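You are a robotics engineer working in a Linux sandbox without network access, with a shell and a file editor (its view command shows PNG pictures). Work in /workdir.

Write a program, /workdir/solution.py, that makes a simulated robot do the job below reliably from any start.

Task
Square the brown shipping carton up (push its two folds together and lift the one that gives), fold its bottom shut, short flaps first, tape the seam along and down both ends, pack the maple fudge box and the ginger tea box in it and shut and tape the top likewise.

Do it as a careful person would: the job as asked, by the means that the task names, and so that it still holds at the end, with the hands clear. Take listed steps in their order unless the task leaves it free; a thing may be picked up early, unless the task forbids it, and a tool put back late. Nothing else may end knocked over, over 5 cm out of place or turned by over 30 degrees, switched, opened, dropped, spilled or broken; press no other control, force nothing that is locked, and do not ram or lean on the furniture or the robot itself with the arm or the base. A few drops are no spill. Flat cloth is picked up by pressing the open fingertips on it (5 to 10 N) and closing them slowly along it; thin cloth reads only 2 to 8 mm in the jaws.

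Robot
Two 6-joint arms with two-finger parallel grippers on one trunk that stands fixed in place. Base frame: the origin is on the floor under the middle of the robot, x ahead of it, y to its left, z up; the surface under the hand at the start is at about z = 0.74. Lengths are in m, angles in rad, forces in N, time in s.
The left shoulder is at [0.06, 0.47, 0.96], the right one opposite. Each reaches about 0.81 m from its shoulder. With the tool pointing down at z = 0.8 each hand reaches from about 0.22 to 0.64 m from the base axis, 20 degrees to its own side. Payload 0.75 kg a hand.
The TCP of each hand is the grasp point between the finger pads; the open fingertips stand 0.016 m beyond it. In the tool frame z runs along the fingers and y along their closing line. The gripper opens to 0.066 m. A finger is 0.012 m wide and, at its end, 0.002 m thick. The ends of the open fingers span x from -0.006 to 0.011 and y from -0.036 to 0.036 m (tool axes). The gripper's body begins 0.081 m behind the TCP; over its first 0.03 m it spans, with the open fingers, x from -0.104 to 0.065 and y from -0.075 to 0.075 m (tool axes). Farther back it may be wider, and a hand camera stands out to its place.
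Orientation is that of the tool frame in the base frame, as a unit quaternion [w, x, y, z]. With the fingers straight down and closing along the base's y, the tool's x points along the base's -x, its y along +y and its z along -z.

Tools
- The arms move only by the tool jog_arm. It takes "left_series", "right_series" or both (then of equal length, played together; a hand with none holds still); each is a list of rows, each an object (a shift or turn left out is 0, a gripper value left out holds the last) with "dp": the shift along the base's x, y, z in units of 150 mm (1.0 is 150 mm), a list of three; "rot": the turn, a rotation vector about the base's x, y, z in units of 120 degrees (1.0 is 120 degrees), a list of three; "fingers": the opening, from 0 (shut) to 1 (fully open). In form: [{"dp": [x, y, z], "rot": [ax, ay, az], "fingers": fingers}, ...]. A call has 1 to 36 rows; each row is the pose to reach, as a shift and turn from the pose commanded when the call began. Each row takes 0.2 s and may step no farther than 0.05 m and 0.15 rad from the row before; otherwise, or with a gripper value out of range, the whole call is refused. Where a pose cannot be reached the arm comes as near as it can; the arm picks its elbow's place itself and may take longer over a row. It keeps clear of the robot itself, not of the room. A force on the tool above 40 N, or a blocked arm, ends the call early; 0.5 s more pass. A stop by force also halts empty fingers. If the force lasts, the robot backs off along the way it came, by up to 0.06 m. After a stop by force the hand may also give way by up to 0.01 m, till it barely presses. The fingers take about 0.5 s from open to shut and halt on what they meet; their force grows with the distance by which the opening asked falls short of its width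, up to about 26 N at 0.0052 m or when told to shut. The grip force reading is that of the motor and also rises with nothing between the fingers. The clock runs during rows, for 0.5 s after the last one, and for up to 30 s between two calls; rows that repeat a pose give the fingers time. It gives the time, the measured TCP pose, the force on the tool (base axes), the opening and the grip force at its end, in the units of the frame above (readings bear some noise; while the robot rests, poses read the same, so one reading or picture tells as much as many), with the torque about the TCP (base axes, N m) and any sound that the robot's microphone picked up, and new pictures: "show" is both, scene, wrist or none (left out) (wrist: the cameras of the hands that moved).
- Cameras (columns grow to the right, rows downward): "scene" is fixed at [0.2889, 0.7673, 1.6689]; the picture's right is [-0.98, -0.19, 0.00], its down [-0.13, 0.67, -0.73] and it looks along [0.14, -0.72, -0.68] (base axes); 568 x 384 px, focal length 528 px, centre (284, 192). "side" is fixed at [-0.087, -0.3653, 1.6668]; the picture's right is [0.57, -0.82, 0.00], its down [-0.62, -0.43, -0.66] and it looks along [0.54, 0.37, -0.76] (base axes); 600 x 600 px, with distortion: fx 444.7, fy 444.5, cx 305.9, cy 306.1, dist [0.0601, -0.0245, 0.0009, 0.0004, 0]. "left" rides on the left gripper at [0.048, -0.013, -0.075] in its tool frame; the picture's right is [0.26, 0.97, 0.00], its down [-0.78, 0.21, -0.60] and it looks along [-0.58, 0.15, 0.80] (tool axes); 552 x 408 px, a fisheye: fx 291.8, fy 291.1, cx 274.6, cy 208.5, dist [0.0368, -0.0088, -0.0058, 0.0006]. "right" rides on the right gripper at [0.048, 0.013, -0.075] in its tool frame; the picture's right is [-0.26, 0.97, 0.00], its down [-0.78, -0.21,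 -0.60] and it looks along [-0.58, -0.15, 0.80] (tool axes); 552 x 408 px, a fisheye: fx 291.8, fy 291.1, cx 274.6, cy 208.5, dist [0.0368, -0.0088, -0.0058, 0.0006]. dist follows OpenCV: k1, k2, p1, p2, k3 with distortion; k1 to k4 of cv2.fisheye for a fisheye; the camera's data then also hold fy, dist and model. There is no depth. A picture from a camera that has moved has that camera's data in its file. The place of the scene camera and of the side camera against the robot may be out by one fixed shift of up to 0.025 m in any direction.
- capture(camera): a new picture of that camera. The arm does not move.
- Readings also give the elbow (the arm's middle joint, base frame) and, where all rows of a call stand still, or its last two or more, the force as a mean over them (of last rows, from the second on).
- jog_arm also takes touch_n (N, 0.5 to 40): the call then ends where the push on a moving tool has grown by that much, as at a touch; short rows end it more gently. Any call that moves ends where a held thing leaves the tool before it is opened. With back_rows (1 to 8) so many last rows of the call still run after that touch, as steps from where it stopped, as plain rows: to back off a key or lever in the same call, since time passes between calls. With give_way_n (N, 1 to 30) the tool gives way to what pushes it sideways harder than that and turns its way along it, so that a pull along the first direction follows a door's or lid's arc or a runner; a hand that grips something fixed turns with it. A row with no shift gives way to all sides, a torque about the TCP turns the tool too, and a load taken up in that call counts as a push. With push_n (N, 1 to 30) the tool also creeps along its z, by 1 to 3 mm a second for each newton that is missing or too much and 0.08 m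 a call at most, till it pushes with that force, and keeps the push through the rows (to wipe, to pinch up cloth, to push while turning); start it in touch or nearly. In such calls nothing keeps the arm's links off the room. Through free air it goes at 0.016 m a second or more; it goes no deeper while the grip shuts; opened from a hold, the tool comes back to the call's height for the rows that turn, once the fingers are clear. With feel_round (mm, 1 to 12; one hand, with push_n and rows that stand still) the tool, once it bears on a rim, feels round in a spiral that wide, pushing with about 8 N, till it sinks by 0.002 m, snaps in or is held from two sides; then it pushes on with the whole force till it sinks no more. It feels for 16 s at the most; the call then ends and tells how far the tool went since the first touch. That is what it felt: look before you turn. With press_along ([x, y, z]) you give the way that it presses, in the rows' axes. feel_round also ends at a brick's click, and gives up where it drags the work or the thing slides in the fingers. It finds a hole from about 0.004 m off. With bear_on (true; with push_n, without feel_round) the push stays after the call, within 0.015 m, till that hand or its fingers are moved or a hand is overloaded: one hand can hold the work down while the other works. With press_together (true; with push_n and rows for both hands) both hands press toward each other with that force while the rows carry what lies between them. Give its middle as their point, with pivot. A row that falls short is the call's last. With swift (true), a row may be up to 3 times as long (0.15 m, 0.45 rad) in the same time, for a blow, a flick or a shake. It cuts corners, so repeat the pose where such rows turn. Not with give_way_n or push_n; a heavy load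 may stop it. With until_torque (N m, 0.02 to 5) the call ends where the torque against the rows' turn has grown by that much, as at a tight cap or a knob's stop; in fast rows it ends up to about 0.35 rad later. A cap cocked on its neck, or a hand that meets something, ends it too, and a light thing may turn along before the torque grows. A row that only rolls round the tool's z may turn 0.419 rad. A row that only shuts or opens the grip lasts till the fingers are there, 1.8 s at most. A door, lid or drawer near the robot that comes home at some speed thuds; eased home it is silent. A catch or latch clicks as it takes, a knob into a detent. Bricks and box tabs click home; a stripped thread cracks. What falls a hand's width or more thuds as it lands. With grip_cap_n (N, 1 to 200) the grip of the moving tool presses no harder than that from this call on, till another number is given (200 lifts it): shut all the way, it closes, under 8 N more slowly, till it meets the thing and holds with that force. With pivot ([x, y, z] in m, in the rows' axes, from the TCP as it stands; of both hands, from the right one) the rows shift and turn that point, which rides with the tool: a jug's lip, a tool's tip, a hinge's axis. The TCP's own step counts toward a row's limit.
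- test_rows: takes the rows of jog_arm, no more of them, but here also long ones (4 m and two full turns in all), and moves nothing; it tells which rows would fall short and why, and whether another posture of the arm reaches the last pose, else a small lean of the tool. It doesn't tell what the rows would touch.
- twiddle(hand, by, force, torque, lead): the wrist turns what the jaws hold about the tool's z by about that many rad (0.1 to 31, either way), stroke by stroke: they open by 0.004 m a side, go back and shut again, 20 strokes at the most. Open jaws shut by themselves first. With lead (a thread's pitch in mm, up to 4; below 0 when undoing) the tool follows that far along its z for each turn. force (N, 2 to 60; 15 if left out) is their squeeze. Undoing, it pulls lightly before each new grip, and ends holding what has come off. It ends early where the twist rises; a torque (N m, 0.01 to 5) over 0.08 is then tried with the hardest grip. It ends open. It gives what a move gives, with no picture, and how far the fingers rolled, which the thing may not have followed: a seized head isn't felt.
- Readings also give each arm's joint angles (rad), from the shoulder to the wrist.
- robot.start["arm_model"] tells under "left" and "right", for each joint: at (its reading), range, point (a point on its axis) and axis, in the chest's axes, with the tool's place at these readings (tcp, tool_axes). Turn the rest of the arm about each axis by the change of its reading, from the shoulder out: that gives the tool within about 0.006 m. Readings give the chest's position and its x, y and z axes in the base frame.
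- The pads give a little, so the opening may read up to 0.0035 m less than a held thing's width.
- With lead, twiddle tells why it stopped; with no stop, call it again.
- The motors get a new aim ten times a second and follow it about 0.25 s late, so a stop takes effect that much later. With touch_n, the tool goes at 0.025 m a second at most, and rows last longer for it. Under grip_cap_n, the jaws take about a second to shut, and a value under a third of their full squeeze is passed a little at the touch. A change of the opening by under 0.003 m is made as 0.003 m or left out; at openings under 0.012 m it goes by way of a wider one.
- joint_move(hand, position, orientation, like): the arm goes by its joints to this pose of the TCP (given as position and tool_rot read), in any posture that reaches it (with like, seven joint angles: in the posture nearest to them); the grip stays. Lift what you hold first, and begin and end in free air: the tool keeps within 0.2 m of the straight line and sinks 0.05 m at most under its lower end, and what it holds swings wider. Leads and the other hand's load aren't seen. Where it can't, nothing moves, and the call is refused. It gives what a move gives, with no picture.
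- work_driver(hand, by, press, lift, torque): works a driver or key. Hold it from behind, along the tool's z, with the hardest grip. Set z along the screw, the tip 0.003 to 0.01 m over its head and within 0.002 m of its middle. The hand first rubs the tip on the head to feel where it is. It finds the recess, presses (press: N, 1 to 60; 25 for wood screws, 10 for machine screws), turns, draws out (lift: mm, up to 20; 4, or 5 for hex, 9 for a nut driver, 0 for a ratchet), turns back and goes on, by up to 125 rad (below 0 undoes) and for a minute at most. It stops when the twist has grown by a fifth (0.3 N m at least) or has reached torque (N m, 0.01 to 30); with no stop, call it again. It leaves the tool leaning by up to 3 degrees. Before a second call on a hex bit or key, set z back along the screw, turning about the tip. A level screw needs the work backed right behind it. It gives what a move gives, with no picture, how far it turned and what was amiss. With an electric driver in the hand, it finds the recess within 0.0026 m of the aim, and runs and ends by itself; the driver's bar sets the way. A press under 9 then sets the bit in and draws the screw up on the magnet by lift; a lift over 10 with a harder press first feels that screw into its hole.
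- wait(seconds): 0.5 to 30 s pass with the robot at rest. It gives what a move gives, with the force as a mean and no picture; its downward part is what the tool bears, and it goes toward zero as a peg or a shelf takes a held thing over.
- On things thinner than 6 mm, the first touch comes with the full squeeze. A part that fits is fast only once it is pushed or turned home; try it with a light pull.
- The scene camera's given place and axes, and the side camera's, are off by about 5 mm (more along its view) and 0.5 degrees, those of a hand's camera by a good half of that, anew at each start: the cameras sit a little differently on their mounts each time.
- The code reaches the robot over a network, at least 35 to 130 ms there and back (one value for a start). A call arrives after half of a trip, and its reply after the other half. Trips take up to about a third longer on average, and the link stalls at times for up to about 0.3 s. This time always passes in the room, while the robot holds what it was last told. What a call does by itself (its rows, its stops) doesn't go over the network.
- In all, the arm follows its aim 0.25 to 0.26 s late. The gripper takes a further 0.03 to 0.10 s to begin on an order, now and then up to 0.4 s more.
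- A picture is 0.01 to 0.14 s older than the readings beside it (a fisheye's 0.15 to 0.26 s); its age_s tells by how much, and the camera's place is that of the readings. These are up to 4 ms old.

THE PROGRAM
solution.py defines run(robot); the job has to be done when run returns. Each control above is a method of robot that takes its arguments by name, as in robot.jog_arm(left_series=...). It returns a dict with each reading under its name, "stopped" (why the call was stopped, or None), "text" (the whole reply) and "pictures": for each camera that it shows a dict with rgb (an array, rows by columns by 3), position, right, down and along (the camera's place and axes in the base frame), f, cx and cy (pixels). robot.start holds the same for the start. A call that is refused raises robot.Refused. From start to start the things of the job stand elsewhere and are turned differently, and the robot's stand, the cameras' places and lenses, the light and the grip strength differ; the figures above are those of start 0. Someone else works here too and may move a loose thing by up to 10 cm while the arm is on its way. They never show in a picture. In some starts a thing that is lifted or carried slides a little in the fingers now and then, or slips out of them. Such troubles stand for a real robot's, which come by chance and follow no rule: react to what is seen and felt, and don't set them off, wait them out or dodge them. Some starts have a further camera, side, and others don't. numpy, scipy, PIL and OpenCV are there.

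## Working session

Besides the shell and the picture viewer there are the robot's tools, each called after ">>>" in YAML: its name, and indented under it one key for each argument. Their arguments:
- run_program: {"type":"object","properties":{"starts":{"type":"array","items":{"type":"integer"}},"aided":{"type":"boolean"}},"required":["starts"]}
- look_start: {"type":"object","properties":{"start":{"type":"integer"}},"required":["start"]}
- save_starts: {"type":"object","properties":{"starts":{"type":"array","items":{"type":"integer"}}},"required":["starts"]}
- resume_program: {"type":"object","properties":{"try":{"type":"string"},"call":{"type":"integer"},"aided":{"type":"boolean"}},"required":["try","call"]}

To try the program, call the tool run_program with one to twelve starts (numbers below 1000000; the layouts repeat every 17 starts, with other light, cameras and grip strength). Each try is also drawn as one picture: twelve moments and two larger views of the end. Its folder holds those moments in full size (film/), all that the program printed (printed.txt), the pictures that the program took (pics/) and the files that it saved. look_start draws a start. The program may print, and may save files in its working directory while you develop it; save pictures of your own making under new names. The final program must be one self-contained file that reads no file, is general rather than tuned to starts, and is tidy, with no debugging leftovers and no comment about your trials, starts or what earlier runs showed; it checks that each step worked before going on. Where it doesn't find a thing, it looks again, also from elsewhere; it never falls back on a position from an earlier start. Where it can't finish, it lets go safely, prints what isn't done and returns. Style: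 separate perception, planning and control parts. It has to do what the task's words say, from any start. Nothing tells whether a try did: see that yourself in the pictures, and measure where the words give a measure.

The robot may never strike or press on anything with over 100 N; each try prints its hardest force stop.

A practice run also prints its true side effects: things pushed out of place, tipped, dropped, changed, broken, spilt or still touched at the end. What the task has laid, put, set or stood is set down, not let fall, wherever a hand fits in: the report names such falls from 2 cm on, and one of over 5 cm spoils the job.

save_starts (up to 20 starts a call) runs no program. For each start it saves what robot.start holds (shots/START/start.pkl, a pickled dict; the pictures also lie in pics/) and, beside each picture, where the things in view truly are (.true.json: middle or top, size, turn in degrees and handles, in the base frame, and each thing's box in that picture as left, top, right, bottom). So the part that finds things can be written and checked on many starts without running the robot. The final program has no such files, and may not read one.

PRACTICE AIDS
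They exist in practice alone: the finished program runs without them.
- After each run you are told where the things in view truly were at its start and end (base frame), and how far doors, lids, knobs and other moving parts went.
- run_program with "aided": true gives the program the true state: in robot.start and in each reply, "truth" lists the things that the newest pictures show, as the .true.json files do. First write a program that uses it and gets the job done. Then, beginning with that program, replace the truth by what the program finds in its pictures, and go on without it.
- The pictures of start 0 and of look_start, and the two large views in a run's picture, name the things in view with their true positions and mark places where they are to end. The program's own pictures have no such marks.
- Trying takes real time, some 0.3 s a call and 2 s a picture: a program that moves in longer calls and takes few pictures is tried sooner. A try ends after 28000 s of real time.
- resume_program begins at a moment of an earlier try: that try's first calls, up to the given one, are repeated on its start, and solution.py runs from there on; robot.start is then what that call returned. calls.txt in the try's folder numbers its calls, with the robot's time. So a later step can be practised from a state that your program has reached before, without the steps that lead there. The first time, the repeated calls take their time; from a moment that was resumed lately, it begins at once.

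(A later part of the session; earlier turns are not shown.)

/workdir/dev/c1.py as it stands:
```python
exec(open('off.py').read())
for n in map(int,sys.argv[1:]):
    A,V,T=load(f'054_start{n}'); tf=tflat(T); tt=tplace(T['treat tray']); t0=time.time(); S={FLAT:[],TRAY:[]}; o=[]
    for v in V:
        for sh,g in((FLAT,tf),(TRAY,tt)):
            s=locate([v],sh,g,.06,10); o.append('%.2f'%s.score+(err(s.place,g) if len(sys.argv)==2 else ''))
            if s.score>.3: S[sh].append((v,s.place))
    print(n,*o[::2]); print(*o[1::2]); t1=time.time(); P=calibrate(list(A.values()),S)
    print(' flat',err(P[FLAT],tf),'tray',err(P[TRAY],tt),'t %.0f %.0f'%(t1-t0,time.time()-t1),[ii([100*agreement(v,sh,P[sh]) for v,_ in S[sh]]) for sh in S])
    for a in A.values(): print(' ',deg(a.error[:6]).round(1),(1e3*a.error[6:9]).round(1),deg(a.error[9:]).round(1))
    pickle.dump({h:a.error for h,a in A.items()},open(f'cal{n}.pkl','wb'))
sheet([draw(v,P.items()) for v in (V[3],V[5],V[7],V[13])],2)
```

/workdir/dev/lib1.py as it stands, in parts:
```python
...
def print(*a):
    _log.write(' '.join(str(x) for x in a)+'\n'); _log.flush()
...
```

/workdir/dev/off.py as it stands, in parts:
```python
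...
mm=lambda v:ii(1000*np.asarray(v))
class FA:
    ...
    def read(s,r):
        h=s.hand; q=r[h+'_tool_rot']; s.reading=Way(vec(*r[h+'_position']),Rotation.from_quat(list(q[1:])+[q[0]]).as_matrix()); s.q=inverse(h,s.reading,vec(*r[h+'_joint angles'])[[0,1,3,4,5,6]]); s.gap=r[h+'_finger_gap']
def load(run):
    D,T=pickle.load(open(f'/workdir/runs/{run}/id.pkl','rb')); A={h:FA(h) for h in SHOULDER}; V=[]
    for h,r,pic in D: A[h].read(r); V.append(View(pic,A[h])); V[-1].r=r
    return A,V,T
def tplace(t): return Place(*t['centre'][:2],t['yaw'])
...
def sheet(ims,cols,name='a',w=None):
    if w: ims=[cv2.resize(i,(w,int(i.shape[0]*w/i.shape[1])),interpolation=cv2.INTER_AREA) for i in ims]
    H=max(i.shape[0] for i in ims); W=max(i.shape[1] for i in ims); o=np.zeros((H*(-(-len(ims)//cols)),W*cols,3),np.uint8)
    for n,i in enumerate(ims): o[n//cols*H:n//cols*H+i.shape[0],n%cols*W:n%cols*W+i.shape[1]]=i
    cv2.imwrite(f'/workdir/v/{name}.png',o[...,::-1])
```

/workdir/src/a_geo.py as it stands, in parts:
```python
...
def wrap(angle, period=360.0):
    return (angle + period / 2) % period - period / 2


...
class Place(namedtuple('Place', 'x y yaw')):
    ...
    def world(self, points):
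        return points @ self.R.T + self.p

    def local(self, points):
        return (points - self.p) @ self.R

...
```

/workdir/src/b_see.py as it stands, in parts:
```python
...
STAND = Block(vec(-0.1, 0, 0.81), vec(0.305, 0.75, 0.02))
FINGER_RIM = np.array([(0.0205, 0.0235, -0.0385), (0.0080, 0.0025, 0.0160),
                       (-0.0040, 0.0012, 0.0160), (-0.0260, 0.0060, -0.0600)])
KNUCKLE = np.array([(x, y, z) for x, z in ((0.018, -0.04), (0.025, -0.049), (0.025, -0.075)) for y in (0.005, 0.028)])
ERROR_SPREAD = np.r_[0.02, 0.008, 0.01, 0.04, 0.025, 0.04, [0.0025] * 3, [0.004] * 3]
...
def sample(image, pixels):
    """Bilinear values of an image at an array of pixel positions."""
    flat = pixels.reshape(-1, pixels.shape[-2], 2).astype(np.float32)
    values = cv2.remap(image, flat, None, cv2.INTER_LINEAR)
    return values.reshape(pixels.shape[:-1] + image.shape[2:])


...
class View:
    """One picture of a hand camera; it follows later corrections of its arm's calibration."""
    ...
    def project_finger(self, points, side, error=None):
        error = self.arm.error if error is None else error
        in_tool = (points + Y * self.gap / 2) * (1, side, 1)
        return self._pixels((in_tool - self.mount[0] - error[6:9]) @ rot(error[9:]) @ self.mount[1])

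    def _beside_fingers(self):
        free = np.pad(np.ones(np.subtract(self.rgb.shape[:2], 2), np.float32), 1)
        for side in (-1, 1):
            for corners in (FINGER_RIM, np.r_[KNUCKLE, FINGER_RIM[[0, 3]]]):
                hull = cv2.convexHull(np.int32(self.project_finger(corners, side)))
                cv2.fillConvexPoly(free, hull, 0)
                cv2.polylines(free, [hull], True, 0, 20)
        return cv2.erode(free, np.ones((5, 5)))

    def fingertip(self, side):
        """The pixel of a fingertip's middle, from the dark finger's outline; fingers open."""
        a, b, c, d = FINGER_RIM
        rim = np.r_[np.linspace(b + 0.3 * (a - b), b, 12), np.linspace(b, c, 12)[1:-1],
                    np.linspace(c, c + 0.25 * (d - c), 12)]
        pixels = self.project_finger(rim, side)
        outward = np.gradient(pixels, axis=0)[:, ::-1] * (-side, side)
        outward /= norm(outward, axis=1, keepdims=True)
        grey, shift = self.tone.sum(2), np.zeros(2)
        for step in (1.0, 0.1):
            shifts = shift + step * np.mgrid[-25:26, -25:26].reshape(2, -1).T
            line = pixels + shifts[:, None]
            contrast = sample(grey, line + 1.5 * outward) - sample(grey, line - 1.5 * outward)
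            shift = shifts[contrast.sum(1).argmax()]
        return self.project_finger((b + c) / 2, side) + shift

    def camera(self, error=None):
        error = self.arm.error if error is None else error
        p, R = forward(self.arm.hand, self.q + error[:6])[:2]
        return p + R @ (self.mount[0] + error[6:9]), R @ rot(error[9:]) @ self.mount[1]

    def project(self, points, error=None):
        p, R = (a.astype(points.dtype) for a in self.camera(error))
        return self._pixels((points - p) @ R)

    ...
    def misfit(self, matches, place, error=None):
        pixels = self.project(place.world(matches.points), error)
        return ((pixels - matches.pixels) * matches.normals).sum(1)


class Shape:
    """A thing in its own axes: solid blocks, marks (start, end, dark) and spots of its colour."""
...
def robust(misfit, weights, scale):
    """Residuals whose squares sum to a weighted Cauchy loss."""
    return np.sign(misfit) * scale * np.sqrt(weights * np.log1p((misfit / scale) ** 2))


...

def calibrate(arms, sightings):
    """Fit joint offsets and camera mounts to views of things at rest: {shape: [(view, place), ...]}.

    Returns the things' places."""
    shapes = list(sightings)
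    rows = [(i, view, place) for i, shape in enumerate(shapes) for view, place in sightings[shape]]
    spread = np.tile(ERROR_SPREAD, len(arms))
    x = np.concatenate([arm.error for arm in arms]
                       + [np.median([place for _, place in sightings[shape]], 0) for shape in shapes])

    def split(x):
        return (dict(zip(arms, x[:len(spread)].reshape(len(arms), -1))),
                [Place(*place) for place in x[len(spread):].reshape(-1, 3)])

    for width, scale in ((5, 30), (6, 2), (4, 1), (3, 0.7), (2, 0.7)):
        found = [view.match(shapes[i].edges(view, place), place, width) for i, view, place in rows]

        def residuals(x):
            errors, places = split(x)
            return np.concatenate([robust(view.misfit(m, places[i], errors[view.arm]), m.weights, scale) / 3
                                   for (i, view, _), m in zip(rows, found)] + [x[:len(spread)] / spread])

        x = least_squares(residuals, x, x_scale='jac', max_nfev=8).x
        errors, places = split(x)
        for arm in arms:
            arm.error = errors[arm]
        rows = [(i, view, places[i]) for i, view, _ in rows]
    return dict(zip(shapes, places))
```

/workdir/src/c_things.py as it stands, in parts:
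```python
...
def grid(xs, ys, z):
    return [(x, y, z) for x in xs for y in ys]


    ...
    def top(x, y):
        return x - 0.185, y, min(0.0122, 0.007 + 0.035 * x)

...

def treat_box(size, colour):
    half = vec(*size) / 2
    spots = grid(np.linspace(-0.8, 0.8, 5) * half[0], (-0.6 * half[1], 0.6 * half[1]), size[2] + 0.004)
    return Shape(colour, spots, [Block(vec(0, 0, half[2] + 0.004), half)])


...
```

View /workdir/v/a.png

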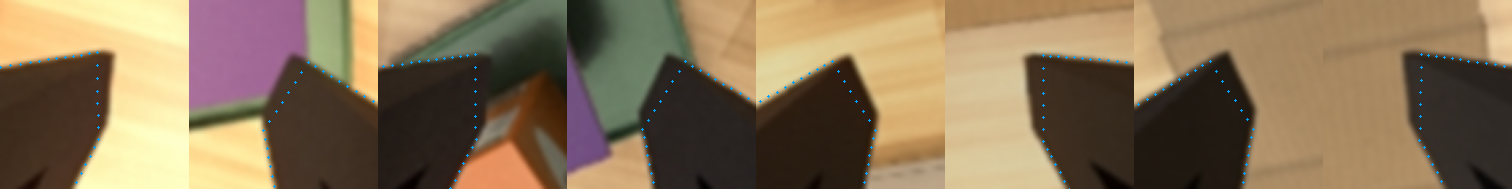

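```bash
cd /workdir/dev; sed -i 's/grey, shift = self.tone.sum(2), np.zeros(2)/grey, shift = self.rgb.sum(2), np.zeros(2)/' ../src/b_see.py; cat > c4.py <<'E'
exec(open('off.py').read())
O=[pickle.load(open(f'../shots/{n}/start.pkl','rb')) for n in range(17)]
def sv(n,h): a=FA(h); a.read(O[n]); return View(O[n]['pictures'][h],a)
V=[sv(n,h) for h in SHOULDER for n in range(17) if not(h=='left' and O[n]['left_position'][1]>.5)]
FINGER_RIM[1,1]=.0005;FINGER_RIM[2,1]=.0003
def rim(F): a,b,c,d=F; return [np.linspace(b+.3*(a-b),b,12)[:-1],np.linspace(b,c,12)[2:-2],np.linspace(c,c+.25*(d-c),12)[1:]]
I=([0,1,1,2,2,3],[0,0,1,0,1,1])
for it in range(3):
    M=[]; mid=FINGER_RIM[1:3].mean(0)
    for v in V:
        for s in(-1,1):
            sh=v.fingertip(s)-v.project_finger(mid,s); P=[v.project_finger(r,s)+sh for r in rim(FINGER_RIM)]; N=np.concatenate([np.gradient(p,axis=0)[:,::-1]*(-s,s) for p in P]); N/=norm(N,axis=1,keepdims=True); P=np.concatenate(P)
            o=np.arange(-4,4.1,.1); L=P+o[:,None,None]*N; g=v.rgb.sum(2); k=(sample(g,L+N)-sample(g,L-N)).argmax(0); M.append((v,s,P+o[k][:,None]*N,N))
    def res(x):
        F=FINGER_RIM.copy(); F[I]=x[:6]; r=np.concatenate(rim(F)); E=x[6:].reshape(-1,3)
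        return np.concatenate([((v.project_finger(r,s,np.r_[np.zeros(6),E[i//2],0,0,0])-P)*N).sum(1) for i,(v,s,P,N) in enumerate(M)]+[E.mean(0)/.0001])
    s=least_squares(res,np.r_[FINGER_RIM[I],np.zeros(3*len(V))],x_scale=.001,max_nfev=6); FINGER_RIM[I]=s.x[:6]; print(1e3*FINGER_RIM.ravel(),s.fun.std(),1e3*s.x[6:].reshape(-1,3).std(0),1e3*s.x[6:].reshape(-1,3).mean(0))
E
python c4.py
```

```text
[ 20.206  23.5   -38.5     8.979   0.221  16.     -1.327   0.03   16.    -26.      6.333 -60.   ] 0.5676239704261049 [1.791 2.395 3.374] [0.007 0.57  0.048]
[ 20.189  23.5   -38.5     8.981   0.204  16.     -1.199  -0.03   16.    -26.      6.39  -60.   ] 0.5185223446652016 [1.774 2.391 3.388] [0.012 0.552 0.048]
[ 20.16   23.5   -38.5     8.982   0.208  16.     -1.185  -0.039  16.    -26.      6.389 -60.   ] 0.524519149835697 [1.773 2.391 3.388] [0.01  0.552 0.047]
```

```bash
cd /workdir/src
python - <<'E'
s=open('b_see.py').read()
a=s.index('FINGER_RIM = '); b=s.index('KNUCKLE =')
s=s[:a]+'''FINGER_RIM = np.array([(0.0202, 0.0235, -0.0385), (0.0090, 0.0002, 0.0160),
                       (-0.0012, 0.0000, 0.0160), (-0.0260, 0.0064, -0.0600)])
TIP = FINGER_RIM[1:3].mean(0)
'''+s[b:]
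s=s.replace("self.project_finger((b + c) / 2, side)","self.project_finger(TIP, side)")
s=s.replace('''def calibrate(arms, sightings):
    """Fit joint offsets and camera mounts to views of things at rest: {shape: [(view, place), ...]}.

    Returns the things' places."""
    shapes = list(sightings)
''','''def calibrate(arms, views, sightings):
    """Fit the arms' joint offsets and camera mounts, and return the places of the things used.

    The views show the open fingertips; sightings are {shape: [(view, place), ...]} of things at rest."""
    tips = [(own[0], side, np.median([view.fingertip(side) for view in own], 0))
            for own in ([view for view in views if view.arm is arm] for arm in arms) for side in (-1, 1)]
    shapes = list(sightings)
''')
s=s.replace('''            return np.concatenate([robust(view.misfit(m, places[i], errors[view.arm]), m.weights, scale) / 3
                                   for (i, view, _), m in zip(rows, found)] + [x[:len(spread)] / spread])
''','''            return np.concatenate(
                [robust(view.misfit(m, places[i], errors[view.arm]), m.weights, scale) / 3
                 for (i, view, _), m in zip(rows, found)]
                + [view.project_finger(TIP, side, errors[view.arm]) - pixel for view, side, pixel in tips]
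                + [x[:len(spread)] / spread])
''')
open('b_see.py','w').write(s)
s=open('c_things.py').read()
a=s.index('    for side in (-1, 1):\n        marks'); b=s.index('def treat_box')
s=s[:a]+'''    for side in (-1, 1):
        for start, end, crease, fold in ((0.008, 0.144, 0.047, 0.002), (0.156, 0.362, 0.0505, 0.368)):
            marks += [(top(start, side * crease), top(end, side * crease), True),
                      (top(start, side * (crease + 0.075)), top(end, side * (crease + 0.075)), False),
                      (top(fold, side * 0.055), top(fold, side * 0.12), False)]
    return Shape('brown', grid((-0.15, -0.08, 0, 0.08, 0.15), (-0.09, 0, 0.09), 0.01), [], marks)


'''+s[b:]
open('c_things.py','w').write(s)
E
cd ../dev; cat >> off.py <<'E'
def startviews(n,A):
    r=pickle.load(open(f'/workdir/shots/{n}/start.pkl','rb')); o=[]
    for h in A: A[h].read(r); o.append(View(r['pictures'][h],A[h]))
    return o
def loadcal(n):
    A,V,T=load(f'054_start{n}')
    for h,e in pickle.load(open(f'cal{n}.pkl','rb')).items(): A[h].error=e
    return A,V+startviews(n,A),T
def ortho(v,pl,z,xr,yr,res=.0005):
    x,y=np.meshgrid(np.arange(*xr,res),np.arange(yr[1],yr[0],-res)); im=np.uint8(sample(v.rgb,v.project(pl.world(np.stack([x,y,z+0*x],-1)))))
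    g=(abs(wrap(x,.02))<res/2)|(abs(wrap(y,.02))<res/2); im[g]=im[g]*.6+(0,100,100); im[(abs(x)<res/2)|(abs(y)<res/2)]=(0,0,255); return im
E
sed -i 's/calibrate(list(A.values()),S)/calibrate(list(A.values()),startviews(n,A),S)/; s/print(n,\*o\[::2\]); print(\*o\[1::2\]);/print(n,end="");/' c1.py; python c1.py 0 3 5 6 8 10
cat > c5.py <<'E'
exec(open('off.py').read())
ims=[]
for n,i,z in((0,0,.058),(0,0,.005),(10,0,.045),(5,0,.005)):
    A,V,T=loadcal(n); g=tplace(T['red tape gun']); ims.append(ortho(V[i],g,z,(-.18,.18),(-.08,.08))); print(mm(g.local(V[i].camera()[0])))
sheet(ims,2)
E
python c5.py
```

```text
0 flat (1,1,0.0) tray (-1,3,-0.5) t 5 2 ['(62,66,65,70,69,71,59,38,57,41)', '(59,22,67,37,44,85)']
  [ 0.1 -0.1 -0.  -0.7  0.2  0.4] [-0.5 -0.3  3.9] [-0.2 -0.1 -0.1]
  [-0.8  0.2 -0.3  2.3  0.  -2.7] [ 0.   0.4 -2.4] [-0.2 -0.2 -0. ]
3 flat (-3,-3,-0.5) tray (1,-1,-0.8) t 5 2 ['(61,66,59,51,45,44,62,34,62,76,60)', '(57,58,88,58,92)']
  [-0.8 -0.4 -0.2  2.3  1.2  3.8] [0.5 2.1 2.1] [-0.1  0.  -0.1]
  [-0.6  0.   0.2 -0.5  1.8 -2.7] [-1.9 -2.5 -2.1] [-0.2 -0.   0.1]
5 flat (4,2,0.6) tray (-12,4,0.8) t 5 2 ['(68,50,59,68,54,67,70,69,68,67,61)', '(22,19,59,63)']
  [-0.6 -0.2 -0.3  0.3  2.4  4.1] [-5.1 -1.6 12.3] [-0.3 -0.1 -0.6]
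  [-0.3  0.2 -0.3  2.  -1.3  2.7] [ 0.5  1.2 -1.6] [-0.2 -0.4  0. ]
6 flat (0,2,0.5) tray (-5,3,0.9) t 5 2 ['(61,67,57,56,56,60,70,60,48,56)', '(69,84,41,32,29,84,65,64,89)']
  [-0.5 -0.  -0.  -0.6  1.8  2.9] [1.8 5.8 3.3] [-0.  -0.1 -0.1]
  [ 0.   0.1 -0.1  0.9 -0.6  2. ] [ 1.4 -0.5  2.2] [-0.1 -0.2  0. ]
8 flat (6,3,0.6) tray (-4,-3,1.2) t 5 2 ['(67,23,66,59,65,53,68,69,66,58,63,59)', '(41,14,43,27,48,59)']
  [-0.5 -0.4 -0.   0.   1.1 -2.5] [-4.1 -4.2  9.9] [-0.3  0.1 -0.4]
  [ 0.2  0.2 -0.4  0.6 -2.   2.1] [-0.5  0.2 -1.3] [-0.1 -0.2  0.1]
10 flat (-2,-1,-0.9) tray (-1,-4,-1.2) t 5 2 ['(57,66,43,55,58,51,53,66,75,72,70)', '(31,54,48,39,62,64)']
  [ 0.5 -0.2  0.2 -1.5  0.3  1.9] [-3.  -1.7 10.2] [-1.  -0.   2.3]
  [-1.5  0.1 -0.   2.6  1.5 -3.1] [ 1.  -2.   1.3] [-0.  -0.2 -0. ]
(-83,165,425)
(-83,165,425)
(-1,174,424)
(-140,110,422)
```

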